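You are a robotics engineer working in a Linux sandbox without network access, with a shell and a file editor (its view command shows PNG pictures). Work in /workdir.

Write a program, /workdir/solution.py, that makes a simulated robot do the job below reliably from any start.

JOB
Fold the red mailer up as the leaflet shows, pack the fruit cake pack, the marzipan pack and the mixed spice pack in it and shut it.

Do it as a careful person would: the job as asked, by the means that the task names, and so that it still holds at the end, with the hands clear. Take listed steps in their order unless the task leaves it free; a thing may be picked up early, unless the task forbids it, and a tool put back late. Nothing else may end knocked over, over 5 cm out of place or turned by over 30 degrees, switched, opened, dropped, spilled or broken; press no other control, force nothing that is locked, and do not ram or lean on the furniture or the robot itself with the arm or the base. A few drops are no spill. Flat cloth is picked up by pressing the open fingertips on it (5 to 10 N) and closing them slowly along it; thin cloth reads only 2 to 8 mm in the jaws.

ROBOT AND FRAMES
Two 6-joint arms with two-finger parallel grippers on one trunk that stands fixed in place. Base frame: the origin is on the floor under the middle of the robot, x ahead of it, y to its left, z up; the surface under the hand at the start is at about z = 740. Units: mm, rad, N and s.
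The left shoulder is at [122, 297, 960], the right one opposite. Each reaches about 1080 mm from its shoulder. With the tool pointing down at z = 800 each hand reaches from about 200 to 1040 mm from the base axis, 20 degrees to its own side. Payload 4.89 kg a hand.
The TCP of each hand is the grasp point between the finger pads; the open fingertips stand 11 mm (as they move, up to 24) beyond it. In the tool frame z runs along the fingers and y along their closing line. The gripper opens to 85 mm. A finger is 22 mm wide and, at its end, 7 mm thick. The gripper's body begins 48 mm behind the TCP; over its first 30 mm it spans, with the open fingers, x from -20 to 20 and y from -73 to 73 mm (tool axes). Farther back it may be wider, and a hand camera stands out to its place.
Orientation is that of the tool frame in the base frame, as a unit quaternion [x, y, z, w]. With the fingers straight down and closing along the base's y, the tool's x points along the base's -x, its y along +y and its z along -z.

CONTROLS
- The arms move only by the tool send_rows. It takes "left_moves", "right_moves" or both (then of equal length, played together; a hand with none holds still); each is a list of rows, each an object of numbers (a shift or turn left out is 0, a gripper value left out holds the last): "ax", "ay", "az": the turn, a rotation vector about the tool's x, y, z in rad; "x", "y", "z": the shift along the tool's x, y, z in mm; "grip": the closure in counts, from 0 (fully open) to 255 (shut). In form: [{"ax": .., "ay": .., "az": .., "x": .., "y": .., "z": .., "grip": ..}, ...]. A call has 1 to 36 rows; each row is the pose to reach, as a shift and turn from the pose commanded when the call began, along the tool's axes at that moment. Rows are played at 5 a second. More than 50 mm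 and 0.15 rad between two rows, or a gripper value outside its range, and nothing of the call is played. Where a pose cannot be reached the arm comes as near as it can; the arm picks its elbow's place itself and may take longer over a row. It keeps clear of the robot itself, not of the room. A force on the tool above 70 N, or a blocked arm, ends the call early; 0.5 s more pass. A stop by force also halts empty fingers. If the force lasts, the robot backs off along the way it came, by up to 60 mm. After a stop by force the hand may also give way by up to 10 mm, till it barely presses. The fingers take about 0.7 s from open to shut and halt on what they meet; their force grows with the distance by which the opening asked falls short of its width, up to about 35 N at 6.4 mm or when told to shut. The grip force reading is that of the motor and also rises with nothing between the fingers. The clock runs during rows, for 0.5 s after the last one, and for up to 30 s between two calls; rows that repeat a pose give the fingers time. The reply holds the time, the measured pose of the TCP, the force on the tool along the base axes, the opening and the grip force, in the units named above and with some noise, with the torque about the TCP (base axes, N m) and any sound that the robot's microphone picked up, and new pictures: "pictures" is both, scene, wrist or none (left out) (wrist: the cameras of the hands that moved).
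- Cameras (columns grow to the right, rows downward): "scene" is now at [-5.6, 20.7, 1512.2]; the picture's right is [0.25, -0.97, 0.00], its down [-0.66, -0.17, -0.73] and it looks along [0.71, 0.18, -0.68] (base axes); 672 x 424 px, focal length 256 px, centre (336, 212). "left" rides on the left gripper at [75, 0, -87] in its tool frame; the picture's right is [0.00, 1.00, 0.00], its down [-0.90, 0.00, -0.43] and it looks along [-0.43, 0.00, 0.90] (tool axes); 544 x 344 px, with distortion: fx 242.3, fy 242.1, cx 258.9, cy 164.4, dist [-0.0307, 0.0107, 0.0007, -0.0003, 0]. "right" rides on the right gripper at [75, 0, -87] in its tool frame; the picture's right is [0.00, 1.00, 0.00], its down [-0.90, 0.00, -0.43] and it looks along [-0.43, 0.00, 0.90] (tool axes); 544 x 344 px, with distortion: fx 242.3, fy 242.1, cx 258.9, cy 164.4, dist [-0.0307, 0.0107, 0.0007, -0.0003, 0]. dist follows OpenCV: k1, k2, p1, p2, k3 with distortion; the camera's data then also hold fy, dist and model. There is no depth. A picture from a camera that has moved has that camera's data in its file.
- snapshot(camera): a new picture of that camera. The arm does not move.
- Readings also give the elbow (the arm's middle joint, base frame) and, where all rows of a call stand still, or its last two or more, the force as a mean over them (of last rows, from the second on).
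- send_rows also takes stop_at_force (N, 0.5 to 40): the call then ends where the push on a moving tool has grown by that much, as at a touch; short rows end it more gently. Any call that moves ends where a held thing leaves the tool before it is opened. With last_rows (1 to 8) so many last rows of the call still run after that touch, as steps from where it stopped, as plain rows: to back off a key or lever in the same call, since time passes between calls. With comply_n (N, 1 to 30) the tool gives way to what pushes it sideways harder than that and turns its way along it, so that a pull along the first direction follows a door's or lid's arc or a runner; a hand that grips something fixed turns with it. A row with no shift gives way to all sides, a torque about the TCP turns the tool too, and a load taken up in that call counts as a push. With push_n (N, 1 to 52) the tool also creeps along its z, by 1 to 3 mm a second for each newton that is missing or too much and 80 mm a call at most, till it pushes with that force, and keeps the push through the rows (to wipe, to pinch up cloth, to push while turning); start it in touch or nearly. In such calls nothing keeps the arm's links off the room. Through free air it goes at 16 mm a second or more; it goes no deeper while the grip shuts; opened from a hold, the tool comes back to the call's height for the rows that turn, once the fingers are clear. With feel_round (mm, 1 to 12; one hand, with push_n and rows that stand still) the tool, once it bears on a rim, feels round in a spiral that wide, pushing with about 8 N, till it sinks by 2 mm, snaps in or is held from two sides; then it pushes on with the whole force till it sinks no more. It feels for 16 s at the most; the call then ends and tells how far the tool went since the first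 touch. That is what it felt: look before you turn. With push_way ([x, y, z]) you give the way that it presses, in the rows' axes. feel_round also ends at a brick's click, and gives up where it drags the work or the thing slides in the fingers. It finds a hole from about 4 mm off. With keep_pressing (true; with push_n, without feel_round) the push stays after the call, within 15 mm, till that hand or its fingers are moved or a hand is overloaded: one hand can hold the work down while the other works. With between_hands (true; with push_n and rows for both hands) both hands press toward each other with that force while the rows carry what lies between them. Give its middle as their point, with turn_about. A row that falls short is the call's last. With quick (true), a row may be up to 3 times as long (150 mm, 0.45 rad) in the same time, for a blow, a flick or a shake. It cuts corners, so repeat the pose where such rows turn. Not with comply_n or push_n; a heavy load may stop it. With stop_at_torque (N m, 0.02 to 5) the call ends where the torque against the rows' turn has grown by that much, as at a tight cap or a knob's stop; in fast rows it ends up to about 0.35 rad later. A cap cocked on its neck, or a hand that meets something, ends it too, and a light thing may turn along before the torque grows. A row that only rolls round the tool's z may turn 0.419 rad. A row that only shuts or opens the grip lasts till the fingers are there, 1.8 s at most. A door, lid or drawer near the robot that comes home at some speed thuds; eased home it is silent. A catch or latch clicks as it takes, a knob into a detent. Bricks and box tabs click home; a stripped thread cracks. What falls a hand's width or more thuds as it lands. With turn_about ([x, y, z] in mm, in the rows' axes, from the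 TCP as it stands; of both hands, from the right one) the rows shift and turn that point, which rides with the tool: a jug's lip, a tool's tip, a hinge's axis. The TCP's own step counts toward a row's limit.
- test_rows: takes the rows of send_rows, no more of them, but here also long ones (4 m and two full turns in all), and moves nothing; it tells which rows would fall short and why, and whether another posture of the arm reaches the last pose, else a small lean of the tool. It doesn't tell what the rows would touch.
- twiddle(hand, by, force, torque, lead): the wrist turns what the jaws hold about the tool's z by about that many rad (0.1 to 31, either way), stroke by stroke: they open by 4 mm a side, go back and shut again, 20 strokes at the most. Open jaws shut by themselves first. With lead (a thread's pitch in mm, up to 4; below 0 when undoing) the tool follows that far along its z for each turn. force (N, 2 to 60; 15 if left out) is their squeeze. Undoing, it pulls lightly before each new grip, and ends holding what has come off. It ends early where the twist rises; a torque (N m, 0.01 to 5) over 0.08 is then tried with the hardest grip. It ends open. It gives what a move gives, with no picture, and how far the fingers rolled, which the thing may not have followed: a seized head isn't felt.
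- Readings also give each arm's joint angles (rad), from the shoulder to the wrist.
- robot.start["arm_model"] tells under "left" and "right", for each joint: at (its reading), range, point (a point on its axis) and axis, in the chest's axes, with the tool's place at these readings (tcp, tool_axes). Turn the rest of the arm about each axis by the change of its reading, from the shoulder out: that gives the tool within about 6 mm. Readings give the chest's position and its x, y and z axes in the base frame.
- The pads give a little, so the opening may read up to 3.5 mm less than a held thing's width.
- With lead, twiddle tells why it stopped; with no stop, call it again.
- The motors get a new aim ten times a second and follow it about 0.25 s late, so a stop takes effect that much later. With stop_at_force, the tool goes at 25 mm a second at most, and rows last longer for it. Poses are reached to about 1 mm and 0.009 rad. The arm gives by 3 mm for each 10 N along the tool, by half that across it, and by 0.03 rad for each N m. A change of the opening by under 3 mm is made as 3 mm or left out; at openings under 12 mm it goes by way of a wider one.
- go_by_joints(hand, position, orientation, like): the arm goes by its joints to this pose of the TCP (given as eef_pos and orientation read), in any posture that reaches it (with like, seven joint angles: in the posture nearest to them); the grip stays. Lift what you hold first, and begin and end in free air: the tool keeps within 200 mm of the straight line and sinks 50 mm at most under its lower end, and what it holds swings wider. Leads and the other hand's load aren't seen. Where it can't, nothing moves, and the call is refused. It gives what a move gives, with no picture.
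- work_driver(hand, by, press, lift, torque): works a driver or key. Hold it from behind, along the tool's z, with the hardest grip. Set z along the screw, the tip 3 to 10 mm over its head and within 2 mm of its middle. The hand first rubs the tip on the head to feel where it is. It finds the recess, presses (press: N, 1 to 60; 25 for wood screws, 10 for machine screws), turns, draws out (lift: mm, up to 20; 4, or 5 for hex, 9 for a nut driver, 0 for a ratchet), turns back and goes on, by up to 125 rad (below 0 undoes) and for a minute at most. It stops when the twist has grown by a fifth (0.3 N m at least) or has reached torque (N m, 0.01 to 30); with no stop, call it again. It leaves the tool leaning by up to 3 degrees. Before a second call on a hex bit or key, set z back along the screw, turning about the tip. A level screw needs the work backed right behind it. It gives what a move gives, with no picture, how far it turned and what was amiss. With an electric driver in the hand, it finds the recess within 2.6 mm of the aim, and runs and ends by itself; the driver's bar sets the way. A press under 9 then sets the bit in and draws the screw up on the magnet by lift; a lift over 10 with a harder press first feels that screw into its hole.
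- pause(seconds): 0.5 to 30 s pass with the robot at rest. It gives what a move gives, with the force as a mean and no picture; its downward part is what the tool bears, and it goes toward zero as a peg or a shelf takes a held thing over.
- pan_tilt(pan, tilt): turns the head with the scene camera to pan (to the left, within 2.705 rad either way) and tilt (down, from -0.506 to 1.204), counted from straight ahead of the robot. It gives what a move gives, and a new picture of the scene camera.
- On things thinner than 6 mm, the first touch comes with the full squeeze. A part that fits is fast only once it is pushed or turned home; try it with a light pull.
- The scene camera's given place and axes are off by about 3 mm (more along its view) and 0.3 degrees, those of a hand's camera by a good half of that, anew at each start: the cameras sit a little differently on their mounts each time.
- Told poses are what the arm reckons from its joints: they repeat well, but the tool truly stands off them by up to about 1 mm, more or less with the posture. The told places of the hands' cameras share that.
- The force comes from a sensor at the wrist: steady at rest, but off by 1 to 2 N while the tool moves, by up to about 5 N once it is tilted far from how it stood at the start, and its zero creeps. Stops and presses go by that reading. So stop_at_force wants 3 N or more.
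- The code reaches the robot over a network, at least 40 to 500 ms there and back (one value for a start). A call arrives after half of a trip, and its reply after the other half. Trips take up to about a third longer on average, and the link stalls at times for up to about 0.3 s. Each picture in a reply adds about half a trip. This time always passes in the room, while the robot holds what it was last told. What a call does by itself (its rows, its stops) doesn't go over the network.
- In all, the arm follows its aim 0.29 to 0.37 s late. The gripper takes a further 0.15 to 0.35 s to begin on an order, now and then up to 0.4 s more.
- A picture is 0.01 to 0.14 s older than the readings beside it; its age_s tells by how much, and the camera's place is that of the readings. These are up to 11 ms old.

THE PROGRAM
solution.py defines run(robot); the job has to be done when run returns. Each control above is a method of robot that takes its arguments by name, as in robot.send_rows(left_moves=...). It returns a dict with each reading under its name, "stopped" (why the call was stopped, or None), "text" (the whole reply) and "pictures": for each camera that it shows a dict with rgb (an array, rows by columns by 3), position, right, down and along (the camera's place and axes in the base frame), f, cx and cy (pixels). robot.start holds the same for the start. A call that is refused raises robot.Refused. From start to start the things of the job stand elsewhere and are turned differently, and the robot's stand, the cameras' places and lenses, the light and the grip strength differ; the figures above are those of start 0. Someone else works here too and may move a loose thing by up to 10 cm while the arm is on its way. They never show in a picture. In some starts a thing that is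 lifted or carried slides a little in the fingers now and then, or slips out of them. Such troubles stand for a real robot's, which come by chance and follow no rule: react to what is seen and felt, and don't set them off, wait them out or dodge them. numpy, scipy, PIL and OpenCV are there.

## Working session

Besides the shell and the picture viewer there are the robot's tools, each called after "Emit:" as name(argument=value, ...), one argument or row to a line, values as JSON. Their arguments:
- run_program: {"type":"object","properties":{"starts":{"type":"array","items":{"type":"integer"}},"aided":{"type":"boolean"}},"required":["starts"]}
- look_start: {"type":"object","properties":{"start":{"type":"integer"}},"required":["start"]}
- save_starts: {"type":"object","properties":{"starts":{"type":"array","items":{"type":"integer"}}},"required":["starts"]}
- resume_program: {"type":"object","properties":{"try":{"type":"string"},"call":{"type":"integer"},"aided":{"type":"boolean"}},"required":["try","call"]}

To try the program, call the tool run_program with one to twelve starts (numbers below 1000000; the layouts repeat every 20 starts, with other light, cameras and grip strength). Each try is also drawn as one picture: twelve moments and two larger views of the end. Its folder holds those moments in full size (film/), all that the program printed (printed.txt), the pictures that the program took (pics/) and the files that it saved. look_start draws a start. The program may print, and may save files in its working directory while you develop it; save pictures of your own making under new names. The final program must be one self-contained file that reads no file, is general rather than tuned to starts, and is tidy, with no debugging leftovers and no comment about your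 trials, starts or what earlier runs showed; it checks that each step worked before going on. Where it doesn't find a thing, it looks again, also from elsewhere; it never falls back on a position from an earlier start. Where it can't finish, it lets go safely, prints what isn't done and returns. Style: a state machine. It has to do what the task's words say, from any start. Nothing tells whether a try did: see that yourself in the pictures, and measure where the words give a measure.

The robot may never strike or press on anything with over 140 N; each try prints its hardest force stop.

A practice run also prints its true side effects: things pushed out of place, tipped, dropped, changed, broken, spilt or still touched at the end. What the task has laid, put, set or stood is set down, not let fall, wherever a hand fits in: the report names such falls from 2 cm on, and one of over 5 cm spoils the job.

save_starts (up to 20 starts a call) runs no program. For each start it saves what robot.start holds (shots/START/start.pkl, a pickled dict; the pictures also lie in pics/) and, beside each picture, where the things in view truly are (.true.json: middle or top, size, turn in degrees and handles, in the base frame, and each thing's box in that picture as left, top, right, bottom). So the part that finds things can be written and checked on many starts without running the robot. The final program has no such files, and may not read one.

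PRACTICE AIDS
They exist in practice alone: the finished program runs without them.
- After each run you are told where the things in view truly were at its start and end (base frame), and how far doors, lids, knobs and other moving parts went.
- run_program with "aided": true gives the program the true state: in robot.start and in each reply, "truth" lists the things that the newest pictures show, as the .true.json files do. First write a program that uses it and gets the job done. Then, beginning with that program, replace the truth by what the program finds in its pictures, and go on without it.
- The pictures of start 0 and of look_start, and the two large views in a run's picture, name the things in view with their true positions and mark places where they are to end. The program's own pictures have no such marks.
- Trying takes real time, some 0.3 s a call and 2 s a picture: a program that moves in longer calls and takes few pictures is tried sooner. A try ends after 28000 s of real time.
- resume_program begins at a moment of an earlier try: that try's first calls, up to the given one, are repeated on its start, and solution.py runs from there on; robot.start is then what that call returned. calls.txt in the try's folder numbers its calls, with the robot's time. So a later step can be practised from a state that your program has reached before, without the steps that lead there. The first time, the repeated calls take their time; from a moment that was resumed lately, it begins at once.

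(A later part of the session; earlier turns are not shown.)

View /workdir/v1.png

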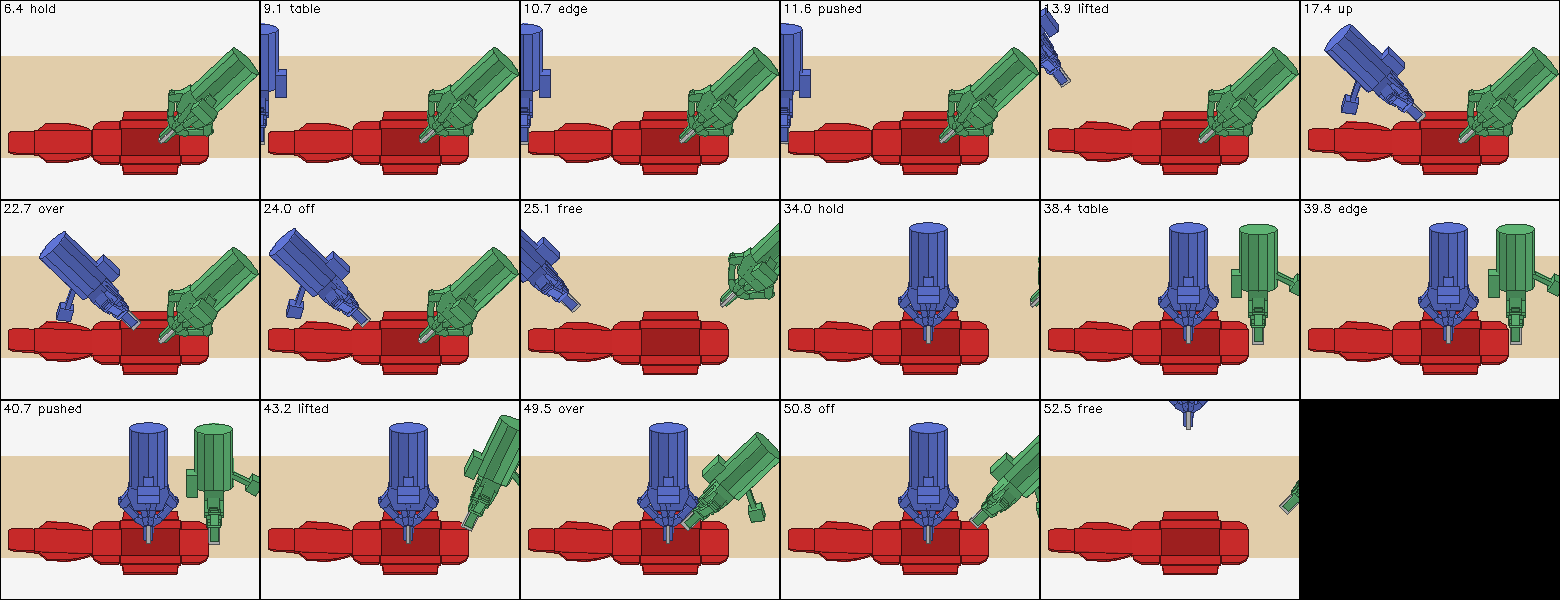

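```bash
cd /workdir; ls; ls dev src runs; wc -l dev/*.py src/*.py
```

```text
dev
m_scene.png
pics
runs
shots
solution.py
src
start0
v1.png
v2.png
dev:
aid.py
base.py
e1.py
e2.py
e3.py
e4.py
e5.py
e6.py
e7.py
e8.py
kin.py
mont.py
p.sh
sim.py
t0.py
t1.py
vis.py
w1.py

runs:
002_start1
003_start3
004_start12
005_start12
006_start12
007_start12
008_start12
009_start12
010_start12
011_start12
012_start3

src:
a_rig.py
   33 dev/aid.py
   82 dev/base.py
   16 dev/e1.py
   17 dev/e2.py
   11 dev/e3.py
   18 dev/e4.py
   24 dev/e5.py
   23 dev/e6.py
   21 dev/e7.py
   23 dev/e8.py
   25 dev/kin.py
   11 dev/mont.py
  207 dev/sim.py
   15 dev/t0.py
    7 dev/t1.py
   24 dev/vis.py
   64 dev/w1.py
  210 src/a_rig.py
  831 total
```

```bash
cd /workdir; cat src/a_rig.py; cat dev/w1.py; cat dev/t1.py
```

```text
import cv2
import numpy as np
from scipy.spatial.transform import Rotation

HANDS = ("left", "right")
UP = np.array([0.0, 0.0, 1.0])
TIP = 23.5      # the shut fingertips stand this far beyond the TCP
FACE = 11.0     # half the width of a finger
SHUT, OPEN = 255.0, 0.0


class Trouble(Exception):
    """A step did not work and cannot be put right."""


def vec(*parts):
    return np.array(parts, float)


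def unit(v):
    v = np.asarray(v, float)
    return v / np.linalg.norm(v)


def wrap(angle, period=360.0):
    return (angle + period / 2) % period - period / 2


def heading(angle):
    return vec(np.cos(np.radians(angle)), np.sin(np.radians(angle)), 0.0)


def bearing(v):
    return float(np.degrees(np.arctan2(v[1], v[0])))


def turn(axis, angle):
    return Rotation.from_rotvec(unit(axis) * np.radians(angle)).as_matrix()


def turn_between(first, second):
    return Rotation.from_matrix(first.T @ second).as_rotvec()


def tool(camera, lean=None, tilt=0.0):
    """Tool axes: fingers down with the camera towards `camera`, then tilted so that the wrist goes towards `lean`."""
    x = unit([camera[0], camera[1], 0.0])
    axes = np.column_stack([x, np.cross(-UP, x), -UP])
    return axes if lean is None else turn(np.cross(UP, lean), tilt) @ axes


def other(hand):
    return "right" if hand == "left" else "left"


def side_of(hand):
    return 1.0 if hand == "left" else -1.0


def counts(width):
    return float(np.clip(255.0 * (1.0 - width / 85.0), OPEN, SHUT))


class Pose:
    """Where the shut fingertips are to be, the tool's axes and, if it is to change, the grip."""

    def __init__(self, tip, axes, grip=None):
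        self.tip, self.axes, self.grip = np.array(tip, float), axes, grip

    @property
    def tcp(self):
        return self.tip - TIP * self.axes[:, 2]

    def moved(self, shift):
        return Pose(self.tip + shift, self.axes, self.grip)

    def backed(self, distance):
        return self.moved(-distance * self.axes[:, 2])

    def gripping(self, grip):
        return Pose(self.tip, self.axes, grip)

    def turned(self, point, axis, angle):
        rotation = turn(axis, angle)
        return Pose(point + rotation @ (self.tip - point), rotation @ self.axes, self.grip)

    def towards(self, goal, share):
        swing = Rotation.from_rotvec(turn_between(self.axes, goal.axes) * share).as_matrix()
        return Pose(self.tip + (goal.tip - self.tip) * share, self.axes @ swing, goal.grip)


class Arm:
    """Joint model of one arm, used to tell what it can reach."""

    def __init__(self, model, chest):
        joints = [i for i, (low, high) in enumerate(model["range"]) if high > low]
        self.joints = joints
        self.zero = np.array(model["at"])[joints]
        self.limits = np.array(model["range"])[joints]
        self.points = np.array(model["point"])[joints] + chest
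        self.spins = np.array([unit(model["axis"][i]) for i in joints])
        self.tcp = np.array(model["tcp"]) + chest
        self.axes = Rotation.from_matrix(np.array(model["tool_axes"]).T).as_matrix()
        self.foot = self.points[0] * vec(1, 1, 0)

    def forward(self, angles):
        rotation, shift, points, spins = np.eye(3), np.zeros(3), [], []
        steps = Rotation.from_rotvec(self.spins * (angles - self.zero)[:, None]).as_matrix()
        for point, spin, step in zip(self.points, self.spins, steps):
            points.append(rotation @ point + shift)
            spins.append(rotation @ spin)
            shift = shift + rotation @ (point - step @ point)
            rotation = rotation @ step
        return rotation @ self.tcp + shift, rotation @ self.axes, np.array(points), np.array(spins)

    def solve(self, pose):
        """Joint angles for a pose, or None if there are none."""
        angles = self.zero.copy()
        limits = self.limits.copy()
        limits[-1] = (-9.0, 9.0)
        for _ in range(40):
            tcp, axes, points, spins = self.forward(angles)
            error = np.r_[pose.tcp - tcp, 300 * Rotation.from_matrix(pose.axes @ axes.T).as_rotvec()]
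            if np.linalg.norm(error) < 0.3:
                angles[-1] = wrap(angles[-1], 2 * np.pi)
                return angles
            jacobian = np.vstack([np.cross(spins, tcp - points).T, 300 * spins.T])
            step = jacobian.T @ np.linalg.solve(jacobian @ jacobian.T + 25 * np.eye(6), error)
            angles = np.clip(angles + step * min(1.0, 0.4 / np.abs(step).max()), *limits.T)
        return None

    def reaches(self, pose, bend=0.3):
        angles = self.solve(pose)
        return angles is not None and angles[2] > bend and abs(angles[-1]) < self.limits[-1, 1] - 0.12


class Rig:
    """Moves the hands through poses given in the base frame."""

    def __init__(self, robot):
        self.robot = robot
        self.reply = robot.start
        chest = np.array(robot.start["chest position"], float)
        self.arm = {hand: Arm(robot.start["arm_model"][hand], chest) for hand in HANDS}
        self.aim = {hand: self.measured(hand) for hand in HANDS}

    def measured(self, hand):
        axes = Rotation.from_quat(self.reply[hand + "_orientation"]).as_matrix()
        return Pose(np.array(self.reply[hand + "_eef_pos"]) + TIP * axes[:, 2], axes)

    def force(self, hand):
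        return np.array(self.reply[hand + "_ft_force"], float)

    def width(self, hand):
        return float(self.reply[hand + "_gripper_width"])

    def trim(self, hand):
        """Takes the measured place of a hand that is at rest in free air as the commanded one."""
        self.aim[hand] = Pose(self.measured(hand).tip, self.aim[hand].axes)

    def _row(self, hand, pose):
        start = self.aim[hand]
        values = np.r_[start.axes.T @ (pose.tcp - start.tcp), turn_between(start.axes, pose.axes)]
        row = {name: float(value) for name, value in zip(("x", "y", "z", "ax", "ay", "az"), values)}
        if pose.grip is not None:
            row["grip"] = pose.grip
        return row

    def _rows(self, paths, step, swing):
        rows = []
        now = {hand: self.aim[hand] for hand in paths}
        for index in range(max(len(path) for path in paths.values())):
            goal = {hand: path[min(index, len(path) - 1)] for hand, path in paths.items()}
            count = max(max(np.linalg.norm(goal[hand].tip - now[hand].tip) / step,
                            np.linalg.norm(turn_between(now[hand].axes, goal[hand].axes)) / swing)
                        for hand in paths)
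            count = max(1, int(np.ceil(count - 1e-6)))
            rows += [{hand: now[hand].towards(goal[hand], k / count) for hand in paths} for k in range(1, count + 1)]
            now = goal
        return rows

    def play(self, paths, step=45.0, swing=0.14, dwell=0, pictures=None, touch=None):
        """Plays a list of poses for each hand. Tells whether the end was reached without a stop."""
        rows = self._rows(paths, step, swing)
        rows += rows[-1:] * dwell
        while rows:
            count = 0
            while count < min(36, len(rows)) and all(
                    np.linalg.norm(turn_between(self.aim[hand].axes, rows[count][hand].axes)) < 2.8 for hand in paths):
                count += 1
            part, rows = rows[:count], rows[count:]
            call = {hand + "_moves": [self._row(hand, row[hand]) for row in part] for hand in paths}
            if pictures and not rows:
                call["pictures"] = pictures
            if touch:
                call["stop_at_force"] = touch
            self.reply = self.robot.send_rows(**call)
            if self.reply["stopped"] or "out of reach" in self.reply["text"]:
                for hand in paths:
                    self.aim[hand] = self.measured(hand)
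                return False
            for hand in paths:
                self.aim[hand] = part[-1][hand].gripping(None)
        return True

    def move(self, hand, *poses, **options):
        return self.play({hand: poses}, **options)

    def wait(self, seconds):
        self.reply = self.robot.pause(seconds=seconds)
class Job:
    def __init__(s,robot):
        s.rig=Rig(robot); s.robot=robot; s.table=740.; s.angle={}; s.see()
    def see(s):
        T={t['name']:t for t in s.rig.reply['truth']}
        if 'red mailer' in T:
            m=T['red mailer']; s.c=vec(*m['centre'][:2],s.table); s.yaw=m['yaw']; s.M=turn(UP,s.yaw)
        s.angle.update({k[11:]:t['now'] for k,t in T.items() if 'now' in t and 'mailer' in k})
    def note(s,tag):
        if hasattr(s.robot,'note'): return s.robot.note(tag)
        r=s.rig.reply; T={t['name']:t for t in r['truth']}; m=T.get('red mailer',{})
        an=' '.join(f"{k[11:].replace('left ','L').replace('right ','R').replace(' wall','').replace('wall ','').replace(' ','')}={t['now']:.0f}" for k,t in sorted(T.items()) if abs(t.get('now',0))>1.5)
        ex=[l[:90] for l in r['text'].split('\n') if not l.startswith(('left_','right_','chest','head','time_s','left joints','right joints','stops so'))]
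        print(f"[{tag}] t={r['time_s']}",m.get('centre'),m.get('yaw'),m.get('tilt'),an,'FL',s.rig.force('left'),'FR',s.rig.force('right'),ex or '')
    def at(s,u,v,z): return s.c+s.M@vec(u,v,z)
    def way(s,u,v): return s.M@vec(u,v,0)
    def hold(s,hand,pose,force=20.):
        rig=s.rig
        rig.move(hand,pose.backed(90).gripping(SHUT),pose.backed(8))
        rig.move(hand,pose.moved(-4*UP),touch=4)
        rig.move(hand,Pose(rig.aim[hand].tip-UP*force/2.4,pose.axes))
    def scoop(s,hand,hinge,out,L,push,tilt=35.,top=38.):
        rig=s.rig; R=tool(out); start=Pose(hinge+out*(L+FACE+8)+UP*0,R,SHUT)
        rig.move(hand,start.moved(UP*80),start.moved(UP*6),dwell=1); rig.trim(hand)
        rig.move(hand,start.moved(-UP*2),touch=3); s.note('table')
        z=rig.aim[hand].tip[2]-hinge[2]+.3
        F0=rig.force(hand)
        rig.move(hand,start.moved(UP*z))
        rig.move(hand,start.moved(UP*z-out*14),touch=3); s.note('edge')
        L=(rig.aim[hand].tip-hinge)@out-FACE; print('L',L,'z',z)
        path=[]
        for a in np.r_[0,0,np.arange(4,top+1,4)]:
            t=np.radians(a); R=tool(out,out,tilt*min(1,a/top*1.2)); r=L-push
            p=hinge+out*r*np.cos(t)+UP*(z+r*np.sin(t))
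            path.append(Pose(p+R[:,0]*FACE,R))
        rig.move(hand,*path[:2]); s.note('pushed')
        if s.fine:
            for p in path[2:]: rig.move(hand,p); s.note('lift')
        else: rig.move(hand,*path[2:]); s.note('lifted')
    def finger(s,hinge,out,angle,r,R):
        """pose whose fingertip touches the outer face of a flap at this angle and radius"""
        t=np.radians(angle); d=out*np.cos(t)+UP*np.sin(t); n=out*np.sin(t)-UP*np.cos(t)
        gap=1.5+FACE*abs(R[:,0]@n)+7*abs(R[:,1]@n)
        return Pose(hinge+UP*1.5+d*r+n*gap,R)
    def back_wall(s,hand):
        rig=s.rig; holder=other(hand); out=s.way(0,1); hinge=s.at(0,58.9,0)
        s.hold(holder,Pose(s.at(0,-15,3),tool(vec(-1,0,0),-out,45)),20); s.note('hold')
        s.scoop(hand,hinge,out,224.6,2.,top=36)
        R=tool(out,out,45)
        rig.move(hand,*[s.finger(hinge,out,a,r,R) for a,r in((50,212),(62,195),(75,170),(88,130),(97,80),(102,50))],step=25); s.note('up')
        rig.move(hand,*[s.finger(hinge,out,a,48,R) for a in(112,122,130,135)],step=25); rig.wait(4); s.note('over')
        rig.move(hand,*[s.finger(hinge,out,a,48,R) for a in(120,100,80,70)]); s.note('off')
        rig.play({hand:[rig.aim[hand].moved(out*100+UP*30)],holder:[rig.aim[holder].backed(120)]}); s.note('free')
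    def front_wall(s,hand):
        rig=s.rig; holder=other(hand); out=s.way(0,-1); hinge=s.at(0,-58.9,0)
        rig.move(hand,rig.aim[hand].moved(out*100))
        a=rig.aim[holder]; P=Pose(s.at(0,5,3),tool(vec(-1,0,0)))
        rig.move(holder,a.moved(UP*250),P.backed(300))
        s.hold(holder,P,28); s.note('hold')
        s.scoop(hand,hinge,out,57.3,4.,top=40,tilt=25)
        R=tool(out,out,45)
        rig.move(hand,*[s.finger(hinge,out,a,r,R) for a,r in((60,50),(75,46),(90,46),(105,46),(120,46),(130,46),(135,46))],step=25); rig.wait(4); s.note('over')
        rig.move(hand,*[s.finger(hinge,out,a,46,R) for a in(120,100,80,70)]); s.note('off')
        rig.play({hand:[rig.aim[hand].moved(out*100+UP*30)],holder:[rig.aim[holder].backed(250)]}); s.note('free')
import sys,time; sys.path.insert(0,'/workdir/dev')
from sim import Sim
exec(open('src/a_rig.py').read()); exec(open('dev/w1.py').read()); np.set_printoptions(precision=1,suppress=True)
s=Sim(pos=(700,-20),yaw=0); j=Job(s); j.fine=False
j.rig.play({'left':[Pose((600,350,950),tool(vec(0,1,0)),SHUT)],'right':[Pose((600,-300,950),tool(vec(-1,0,0)),SHUT)]})
j.back_wall('left'); j.see(); j.front_wall('right')
s.sheet('v1.png',[(1,0,-.3)],cols=6,last=18,scale=.5,W=260,H=200,centre=(0,40,90))
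```

```bash
cd /workdir; cat dev/sim.py
```

```text
"""Rough offline model of the cell, for designing motions."""
import numpy as np, mujoco, cv2, pickle, copy
from scipy.spatial.transform import Rotation as Rot
from scipy.spatial import ConvexHull
unit=lambda v: np.asarray(v,float)/np.linalg.norm(v)
exec(open('/workdir/dev/kin.py').read())
sym=lambda P:P+[(-u,v) for u,v in P[::-1]]
PAN={'base':(None,None,None,0,sym([(93.4,-58.9),(93.4,58.9)])),
 'front wall':('base',(0,-58.9),(-1,0),180,sym([(90,-116.2),(90,-58.9)])),
 'back wall':('base',(0,58.9),(1,0),180,sym([(90,58.9),(90,117)])),
 'lid':('back wall',(0,117),(1,0),164,sym([(82,117),(82,231.6)])),
 'tuck flap':('lid',(0,231.6),(1,0),152,sym([(76,231.6),(76,268),(71,279),(60,283.5)]))}
for n,s in(('right',1),('left',-1)):
    m=lambda P:[(s*u,v) for u,v in P]
    PAN[n+' front ear']=('front wall',(s*90,0),(0,-s),52,m([(90,-62),(141,-62),(143.5,-64.5),(143.5,-98.5),(119,-112),(90,-114.2)]))
    PAN[n+' back ear']=('back wall',(s*90,0),(0,-s),52,m([(90,62),(141,62),(143.5,64.5),(143.5,99),(119,112.5),(90,115)]))
    PAN[n+' outer wall']=('base',(s*93.4,0),(0,-s),119,m([(93.4,-60),(151.5,-60),(151.5,60),(93.4,60)]))
    PAN[n+' wall top']=(n+' outer wall',(s*151.5,0),(0,-s),112,m([(151.5,-56),(158.2,-56),(158.2,56),(151.5,56)]))
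    PAN[n+' inner wall']=(n+' wall top',(s*158.2,0),(0,-s),112,m([(158.2,-55.7),(212.7,-53),(212.7,53),(158.2,55.7)]))
    PAN[n+' lid wing']=('lid',(s*82,0),(0,-s),105,m([(82,120),(94,124),(108,136),(120,152),(129.5,168),(129.5,208),(82,225)]))
PACKS={'fruit cake pack':((96,44,30),.08,(230,220,190)),'marzipan pack':((72,34,18),.04,(220,190,40)),'mixed spice pack':((56,36,20),.02,(30,130,60))}
def f(v,k=1e-3): return ' '.join(f'{x*k:.6g}' for x in np.ravel(v))
def prism(P,ax,a,b):
    return np.array([np.insert(np.array(p,float),ax,t) for p in P for t in(a,b)])
def circ(r,n=12,c=(0,0)): return [(c[0]+r*np.cos(t),c[1]+r*np.sin(t)) for t in np.arange(n)*2*np.pi/n]
def bar(a,b,r): return circ(r,8,a)+circ(r,8,b)
class Sim:
    class Refused(Exception): pass
    def __init__(s,start=12,pos=(690,20),yaw=-90,edge=600,packs=None,rest=None,ratio=1.,table=None):
        s.args=dict(start=start,pos=pos,yaw=yaw,edge=edge,packs=packs,rest=rest,ratio=ratio,table=table)
        st=pickle.load(open(f'/workdir/shots/{start}/start.pkl','rb')); s.st=st; s.ratio=ratio
        s.arm={h:Arm(st['arm_model'][h],np.array(st['chest position'])) for h in('left','right')}
        s.q={h:s.arm[h].q0.copy() for h in s.arm}; s.verts={}; s.col={}; meshes=[]
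        def geom(name,V,col,cls,mass=None):
            s.verts[name]=np.array(V,float); s.col[name]=col; meshes.append(f'<mesh name="{name}" vertex="{f(V)}"/>')
            return f'<geom name="{name}" type="mesh" mesh="{name}" class="{cls}"'+(f' mass="{mass}"' if mass else '')+'/>'
        def panel(n):
            par,pv,ax,L,P=PAN[n]; V=prism(P,2,-1.5,1.5); area=ConvexHull(P).volume
            x=f'<body name="{n}">' if par else f'<body name="{n}" pos="{f([*pos,741.5])}" euler="0 0 {np.radians(yaw)}"><freejoint name="base"/>'
            if par: x+=f'<joint name="{n}" pos="{f([*pv,0])}" axis="{ax[0]} {ax[1]} 0" damping="{L*2e-5}" armature="3e-5"/>'
            x+=geom(n,V,(190,40,40) if par else (150,30,30),'card',area*5e-7)
            return x+''.join(panel(k) for k in PAN if PAN[k][0]==n)+'</body>'
        body=panel('base'); eq=act=exc=''
        for n in('left','right'):
            exc+=f'<exclude body1="{n} outer wall" body2="{n} inner wall"/>'
        for h in('left','right'):
            p=st[h+'_eef_pos']; c=(90,110,200) if h=='left' else (90,170,110); cl='g'+h[0]
            body+=f'<body name="{h}_m" mocap="true" pos="{f(p)}" quat="0 0 1 0"><site name="{h}_m"/></body>'
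            body+=f'<body name="{h}" pos="{f(p)}" quat="0 0 1 0" gravcomp="1"><joint name="{h}" type="free"/><site name="{h}"/><inertial pos="0 0 0" mass="1.5" diaginertia=".01 .01 .01"/>'
            body+=geom(h+'_palm',prism([(-28,-49),(28,-49),(42,-80),(38,-98),(-38,-98),(-42,-80)],0,-19,19),c,cl)
            body+=geom(h+'_can',prism(circ(38),2,-95,-215),c,cl)+geom(h+'_plug',prism([(-33,-22),(-54,-22),(-54,22),(-33,22)],2,-80,-125),c,cl)
            body+=geom(h+'_cam',prism([(63,-93),(83,-82),(100,-104),(78,-116)],1,-22,22),c,cl)+geom(h+'_stalk',prism(bar((36,-120),(70,-103),5),1,-10,10),c,cl)
            for k in(1,-1):
                n=f'{h}{k}'; m=lambda P:[(k*y,z) for y,z in P]; I='<inertial pos="0 0 0" mass=".02" diaginertia="1e-5 1e-5 1e-5"/>'
                body+=f'<body name="{n}a" gravcomp="1">{I}<joint name="{n}a" pos="{f([0,k*13.2,-78])}" axis="{k} 0 0" armature=".002" damping=".3"/>'
                body+=geom(n+'_link',prism(m(bar((13.2,-78),(38,-48.5),6)),0,-19,19),c,cl)+geom(n+'_link2',prism(m(bar((38,-48.5),(50.2,-34),5.5)),0,-14.5,14.5),c,cl)
                body+=f'<body name="{n}f" gravcomp="1">{I}<joint name="{n}f" pos="{f([0,k*50.2,-34])}" axis="{k} 0 0" armature=".002"/>'
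                body+=geom(n+'_pad',prism(m([(42.5,-27),(49.4,-27),(49.4,10.5),(42.5,10.5)]),0,-11,11),(200,200,200),cl)
                body+=geom(n+'_back',prism(m([(49,-28),(55.5,-28),(54,4),(49,4)]),0,-8,8),c,cl)
                body+=geom(n+'_heel',prism(m([(46,-28),(56,-26),(70,-34),(74,-41),(68,-46),(48,-38)]),0,-13,13),c,cl)+'</body></body>'
                body+=f'<body name="{n}b" gravcomp="1">{I}<joint name="{n}b" pos="{f([0,k*30.6,-84])}" axis="{k} 0 0" armature=".002"/>'
                body+=geom(n+'_coupler',prism(m(bar((62.1,-88),(67.8,-40.3),6)),0,-8,8),c,cl)+geom(n+'_driver',prism(m(bar((30.6,-84),(62,-82),8)),0,-12,12),c,cl)+'</body>'
                eq+=f'<joint joint1="{n}f" joint2="{n}a" polycoef="0 -1 0 0 0" solref=".004 1" solimp=".99 .999 .001"/><joint joint1="{n}b" joint2="{n}a" solref=".004 1" solimp=".99 .999 .001"/>'
            body+='</body>'; eq+=f'<joint joint1="{h}1a" joint2="{h}-1a" solref=".004 1" solimp=".99 .999 .001"/>'
            for g,k,d in(('1 0 0 0 0 0',4000,130),('0 1 0 0 0 0',4000,130),('0 0 1 0 0 0',2400,100),('0 0 0 1 0 0',33,1),('0 0 0 0 1 0',33,1),('0 0 0 0 0 1',33,1)):
                act+=f'<position site="{h}" refsite="{h}_m" gear="{g}" kp="{k}" kv="{d}"/>'
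            act+=f'<position name="{h}" joint="{h}1a" kp="60" forcerange="-3.8 3.8"/>'
        for n,(x,y,a) in (packs or {}).items():
            sz,ms,c=PACKS[n]; V=prism([(i*sz[0]/2,j*sz[1]/2) for i,j in((1,1),(1,-1),(-1,-1),(-1,1))],2,-sz[2]/2,sz[2]/2)
            body+=f'<body name="{n}" pos="{f([x,y,740+sz[2]/2])}" euler="0 0 {np.radians(a)}"><freejoint/>{geom(n,V,c,"pack",ms)}</body>'
        s.packs=list(packs or {})
        tc,ta=table or ((edge+350,310),0); s.table=(tc,ta)
        xml=f'''<mujoco><compiler angle="radian"/><option timestep=".002" integrator="implicitfast" cone="elliptic" impratio="5"/>
<default><geom solref=".006 1" solimp=".95 .99 .001" friction=".7"/><default class="card"><geom priority="2" friction=".45" contype="1" conaffinity="15"/></default>
<default class="pack"><geom contype="1" conaffinity="15"/></default>
<default class="gl"><geom contype="2" conaffinity="13"/></default><default class="gr"><geom contype="4" conaffinity="11"/></default></default>
<asset>{''.join(meshes)}</asset><worldbody><geom name="table" type="box" pos="{f([*tc,725])}" euler="0 0 {np.radians(ta)}" size=".35 .61 .015" contype="8" conaffinity="7"/>{body}</worldbody>
<contact>{exc}</contact><equality>{eq}</equality><actuator>{act}</actuator></mujoco>'''
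        s.m=mujoco.MjModel.from_xml_string(xml); s.d=mujoco.MjData(s.m)
        s.cr=[n for n in PAN if n!='base']; s.jid=np.array([s.m.joint(n).id for n in s.cr]); s.qa=s.m.jnt_qposadr[s.jid]
        s.My=np.array([PAN[n][3]*.9e-3 for n in s.cr]); s.rest=np.radians([(rest or {}).get(n,0.) for n in s.cr]); s.top=np.abs(s.rest)/.6
        s.d.qpos[s.qa]=s.rest; s.held=np.zeros(len(s.cr)); s.click={}
        s.cmd={h:(np.array(st[h+'_eef_pos']),np.diag([-1.,1,-1])) for h in s.arm}; s.g={h:0. for h in s.arm}; s.gnow=dict(s.g)
        s.hull={}
        for n,V in s.verts.items():
            H=ConvexHull(V); F={}
            for sx,e in zip(H.simplices,H.equations): F.setdefault(tuple(np.round(e,3)),set()).update(sx)
            s.hull[n]=[]
            for e,ids in F.items():
                P=V[list(ids)]; c=P.mean(0); a=unit(P[0]-c); b=np.cross(e[:3],a); s.hull[n].append((P[np.argsort(np.arctan2((P-c)@b,(P-c)@a))],np.array(e[:3])))
        s.frames=[]; s.touch={}; s.minel={h:9 for h in s.arm}; s.warn=set(); s.fmax=0
        mujoco.mj_forward(s.m,s.d); s.creases(); s.start=s.reply()
    def save(s,fn): pickle.dump((s.args,{k:getattr(s,k) for k in('q','rest','top','held','click','cmd','g','gnow')},{k:getattr(s.d,k).copy() for k in('qpos','qvel','ctrl','mocap_pos','mocap_quat')},s.d.time),open(fn,'wb'))
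    @staticmethod
    def load(fn):
        a,x,d,t=pickle.load(open(fn,'rb')); s=Sim(**a); s.__dict__.update(x); s.d.time=t
        for k,v in d.items(): getattr(s.d,k)[:]=v
        s.creases(); mujoco.mj_forward(s.m,s.d); s.start=s.reply(); return s
    def creases(s,dt=.02):
        q=s.d.qpos[s.qa]; s.top=np.maximum(s.top,np.abs(q)); span=np.maximum(np.radians(10),.48*s.top)/s.ratio
        s.rest=np.clip(s.rest,q-span,q+span); lim=span*.835
        s.rest+=(np.clip(s.rest,q-lim,q+lim)-s.rest)*dt/2.5
        k=s.My/span; r=s.rest.copy()
        for n in('left','right'):
            i=[s.cr.index(n+x) for x in(' outer wall',' wall top',' inner wall')]
            if np.degrees(q[i[1]]+q[i[2]])>177 and abs(np.degrees(q[i].sum())-270)<8 and n not in s.click: s.click[n]=s.d.time
            if n in s.click: r[i]=np.pi/2; k[i]=2
        s.m.jnt_stiffness[s.jid]=k; s.m.qpos_spring[s.qa]=r
    def pose(s,n): b=s.d.body(n); return b.xpos*1e3,b.xmat.reshape(3,3).copy()
    def force(s,h):
        F=np.zeros(3); w=np.zeros(6); root=s.m.body(h).id
        for i,c in enumerate(s.d.contact):
            r=[s.m.body_rootid[s.m.geom_bodyid[g]]==root for g in(c.geom1,c.geom2)]
            if r[0]!=r[1]:
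                mujoco.mj_contactForce(s.m,s.d,i,w); F+=c.frame.reshape(3,3).T@w[:3]*(1 if r[1] else -1)
                k=(s.m.geom(c.geom1).name,s.m.geom(c.geom2).name); k=k if r[0] else k[::-1]
                if w[0]>.2: k=(k[0][0]+'_'+k[0].split('_')[1],k[1]); s.touch[k]=max(s.touch.get(k,0),w[0])
        s.fmax=max(s.fmax,np.linalg.norm(F)); return F
    def tick(s):
        for i,h in enumerate(('left','right')):
            p,R=s.cmd[h]; s.d.mocap_pos[i]=p/1e3; s.d.mocap_quat[i]=np.roll(Rot.from_matrix(R).as_quat(),1)
            s.gnow[h]+=np.clip(s.g[h]-s.gnow[h],-7,7); y=(85*(1-s.gnow[h]/255)-(6 if s.gnow[h]>=255 else 0))/2-5.5
            s.d.ctrl[7*i+6]=np.arcsin(37/57.5)-np.arcsin(y/57.5)
        s.creases(); mujoco.mj_step(s.m,s.d,10)
    def width(s,h): return 2*(57.5*np.sin(np.arcsin(37/57.5)-s.d.joint(h+'1a').qpos[0])+5.5)
    def reply(s,stopped=None,text=''):
        r=dict(time_s=round(s.d.time,1),stopped=stopped,text=text,pictures={},arm_model=s.st['arm_model']); r['chest position']=s.st['chest position']
        for h in s.arm:
            p,R=s.pose(h); r[h+'_eef_pos']=p.round(1).tolist(); r[h+'_orientation']=Rot.from_matrix(R).as_quat().tolist(); r[h+'_ft_force']=s.force(h).round(1).tolist()
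            r[h+'_gripper_width']=round(s.width(h),1); r[h+'_joint angles']=np.insert(s.q[h],2,0).tolist(); r[h+'_finger_force']=0
        T=[]
        for n in['base']+s.packs:
            p,R=s.pose(n); T.append(dict(name='red mailer' if n=='base' else n,centre=p.round(1).tolist(),yaw=round(np.degrees(np.arctan2(R[1,0],R[0,0])),1),tilt=round(np.degrees(np.arccos(min(1,R[2,2])))),size=(PACKS.get(n) or [0])[0]))
        T+=[dict(name='red mailer '+n,now=round(float(np.degrees(a)),1)) for n,a in zip(s.cr,s.d.qpos[s.qa])]; r['truth']=T
        return r
    def links(s,h):
        p,R,P,X=s.arm[h].fk(s.q[h]); n=X[1]*(1 if (P[1]-P[0])@X[1]>0 else -1)
        return [(P[1],P[2]+n*138,58),(P[2],P[3],45),(P[3]-n*30,P[4],42),(P[4]-unit(P[5]-P[4])*45,P[5],42),(P[5]-R[:,2]*55,p-R[:,2]*200,42)]
    def check(s):
        L={h:s.links(h)+[(s.cmd[h][0]-s.cmd[h][1][:,2]*200,s.cmd[h][0]-s.cmd[h][1][:,2]*110,40)] for h in s.arm}; t=np.linspace(0,1,9)[:,None]
        for i,(a,b,r) in enumerate(L['left']):
            for j,(c,d,q) in enumerate(L['right']):
                if np.linalg.norm((a+t*(b-a))[:,None]-(c+t*(d-c))[None],axis=-1).min()<r+q+15: s.warn.add(f'arms near {i}-{j}')
        for h in L:
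            for i,(a,b,r) in enumerate(L[h][1:]):
                if min(a[2],b[2])-r<750: s.warn.add(f'{h} link {i+1} low')
    def pause(s,seconds):
        for _ in range(int(seconds/.02)): s.tick()
        return s.reply()
    def send_rows(s,left_moves=None,right_moves=None,pictures=None,stop_at_force=None,**kw):
        mv={h:r for h,r in(('left',left_moves),('right',right_moves)) if r}; c0=dict(s.cmd); F0={h:s.force(h) for h in mv}; stop=None; text=''
        for i in range(len(next(iter(mv.values())))):
            a=dict(s.cmd); b={}; n=10
            for h in mv:
                r=mv[h][i]; p,R=c0[h]; b[h]=(p+R@[r.get(k,0) for k in'xyz'],R@Rot.from_rotvec([r.get(k,0) for k in('ax','ay','az')]).as_matrix())
                s.g[h]=r.get('grip',s.g[h]); s.q[h],e=s.arm[h].ik(*b[h],s.q[h]); s.minel[h]=min(s.minel[h],s.q[h][2])
                if e>1: s.warn.add(f'{h} UNREACHABLE q={s.q[h].round(1)[[2,4,5]]}')
                if stop_at_force: n=max(n,int(np.linalg.norm(b[h][0]-a[h][0])/.5))
            s.check(); w={h:Rot.from_matrix(a[h][1].T@b[h][1]).as_rotvec() for h in mv}
            for k in range(1,n+1):
                for h in mv: s.cmd[h]=(a[h][0]+(b[h][0]-a[h][0])*k/n,a[h][1]@Rot.from_rotvec(w[h]*k/n).as_matrix())
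                s.tick()
                if stop_at_force or k%3==0:
                    F={h:s.force(h) for h in s.arm}
                    if any(np.linalg.norm(F[h])>70 for h in F): stop='force above 70 N'
                    if stop_at_force and any(np.linalg.norm(F[h]-F0[h])>stop_at_force for h in mv): stop='stopped in row: the force on the tool changed by as much as was asked'
                if stop: break
            if stop:
                for h in mv: s.cmd[h]=(s.pose(h)[0]+(s.cmd[h][0]-s.pose(h)[0])*.3,s.cmd[h][1])
                break
            if getattr(s,'film',0) and i%s.film==s.film-1: s.shot()
        for _ in range(25): s.tick()
        return s.reply(stop,text)
    def polys(s):
        out=[]
        for n,H in s.hull.items():
            b=s.m.geom_bodyid[s.m.geom(n).id]; p=s.d.xpos[b]*1e3; R=s.d.xmat[b].reshape(3,3)
            out+=[(P@R.T+p,R@N,s.col[n]) for P,N in H]
        return out
    def shot(s,tag=''): s.frames.append((s.polys(),s.pose('base'),f'{s.d.time:.1f} {tag}'))
    def render(s,fr,view,W=320,H=250,scale=.8,centre=(0,0,60)):
        polys,(c,Rb),tag=fr; yaw=np.arctan2(Rb[1,0],Rb[0,0]); M=Rot.from_euler('z',yaw).as_matrix()
        z=M@unit(view); x=unit(np.cross(z,[0,0,1])) if abs(z[2])<.99 else M[:,0]; y=np.cross(z,x); C=np.array([x,y,z]); o=np.r_[c[:2],740]+M@np.array(centre,float)
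        im=np.full((H,W,3),245,'u1'); zb=np.full((H,W),1e9); Y,X=np.mgrid[:H,:W]
        tc,ta=s.table; T=Rot.from_euler('z',ta,degrees=True).apply([[-350,-610,0],[350,-610,0],[350,610,0],[-350,610,0]])+[*tc,740]
        px=lambda Q:Q[:,:2]*scale+[W/2,H/2]
        cv2.fillPoly(im,[px((T-o)@C.T).astype('i4')],(225,205,170))
        for P,N,col in polys:
            n=C@N
            if n[2]>-.01: continue
            Q=(P-o)@C.T; q=px(Q); x0,y0=np.maximum(q.min(0).astype(int)-1,0); x1,y1=np.minimum(q.max(0).astype(int)+2,[W,H])
            if x1<=x0 or y1<=y0: continue
            mk=np.zeros((y1-y0,x1-x0),'u1'); pp=[((q-[x0,y0])*16).astype('i4')]; cv2.fillPoly(mk,pp,1,8,4); cv2.polylines(mk,pp,True,2,1,8,4)
            D=np.clip((n@Q[0]-n[0]*(X[y0:y1,x0:x1]-W/2)/scale-n[1]*(Y[y0:y1,x0:x1]-H/2)/scale)/n[2],Q[:,2].min(),Q[:,2].max())
            ok=(mk>0)&(D<zb[y0:y1,x0:x1]); zb[y0:y1,x0:x1][ok]=D[ok]; sh=.75+.35*abs(N@unit([.3,.5,1]))
            im[y0:y1,x0:x1][ok]=np.clip(np.array(col)*sh,0,255); im[y0:y1,x0:x1][ok&(mk==2)]=np.array(col)*.4
        cv2.putText(im,tag,(3,12),0,.4,(0,0,0)); cv2.rectangle(im,(0,0),(W-1,H-1),(0,0,0)); return im
    def sheet(s,fn,views,cols=5,last=15,**kw):
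        fr=s.frames if len(s.frames)<=last else [s.frames[int(i)] for i in np.linspace(0,len(s.frames)-1,last)]
        ims=[np.vstack([s.render(x,v,**kw) for v in views]) for x in fr]; ims+=[ims[0]*0]*(-len(ims)%cols)
        cv2.imwrite(fn,np.vstack([np.hstack(ims[i:i+cols]) for i in range(0,len(ims),cols)])[...,::-1])
    def note(s,tag,shot=True):
        r=s.reply(); m=r['truth'][0]
        an={n.replace('left ','L').replace('right ','R').replace(' wall','').replace('wall ','').replace(' ',''):round(float(np.degrees(a))) for n,a in zip(s.cr,s.d.qpos[s.qa]) if abs(a)>.03}
        print(f"[{tag}] t={r['time_s']}",m['centre'],m['yaw'],f"tilt{m['tilt']}",' '.join(f'{k}={v}' for k,v in an.items()),'|',' '.join(f'{a}>{b.replace("left ","L").replace("right ","R").replace(" ","")}:{v:.0f}' for (a,b),v in s.touch.items()),f'| Fmax {s.fmax:.0f} elbow {min(s.minel.values()):.2f}',sorted(s.warn)[:3] or '',s.click or '')
        s.touch={}; s.warn=set(); s.minel={h:9 for h in s.arm}; s.fmax=0
        if shot: s.shot(tag)
```

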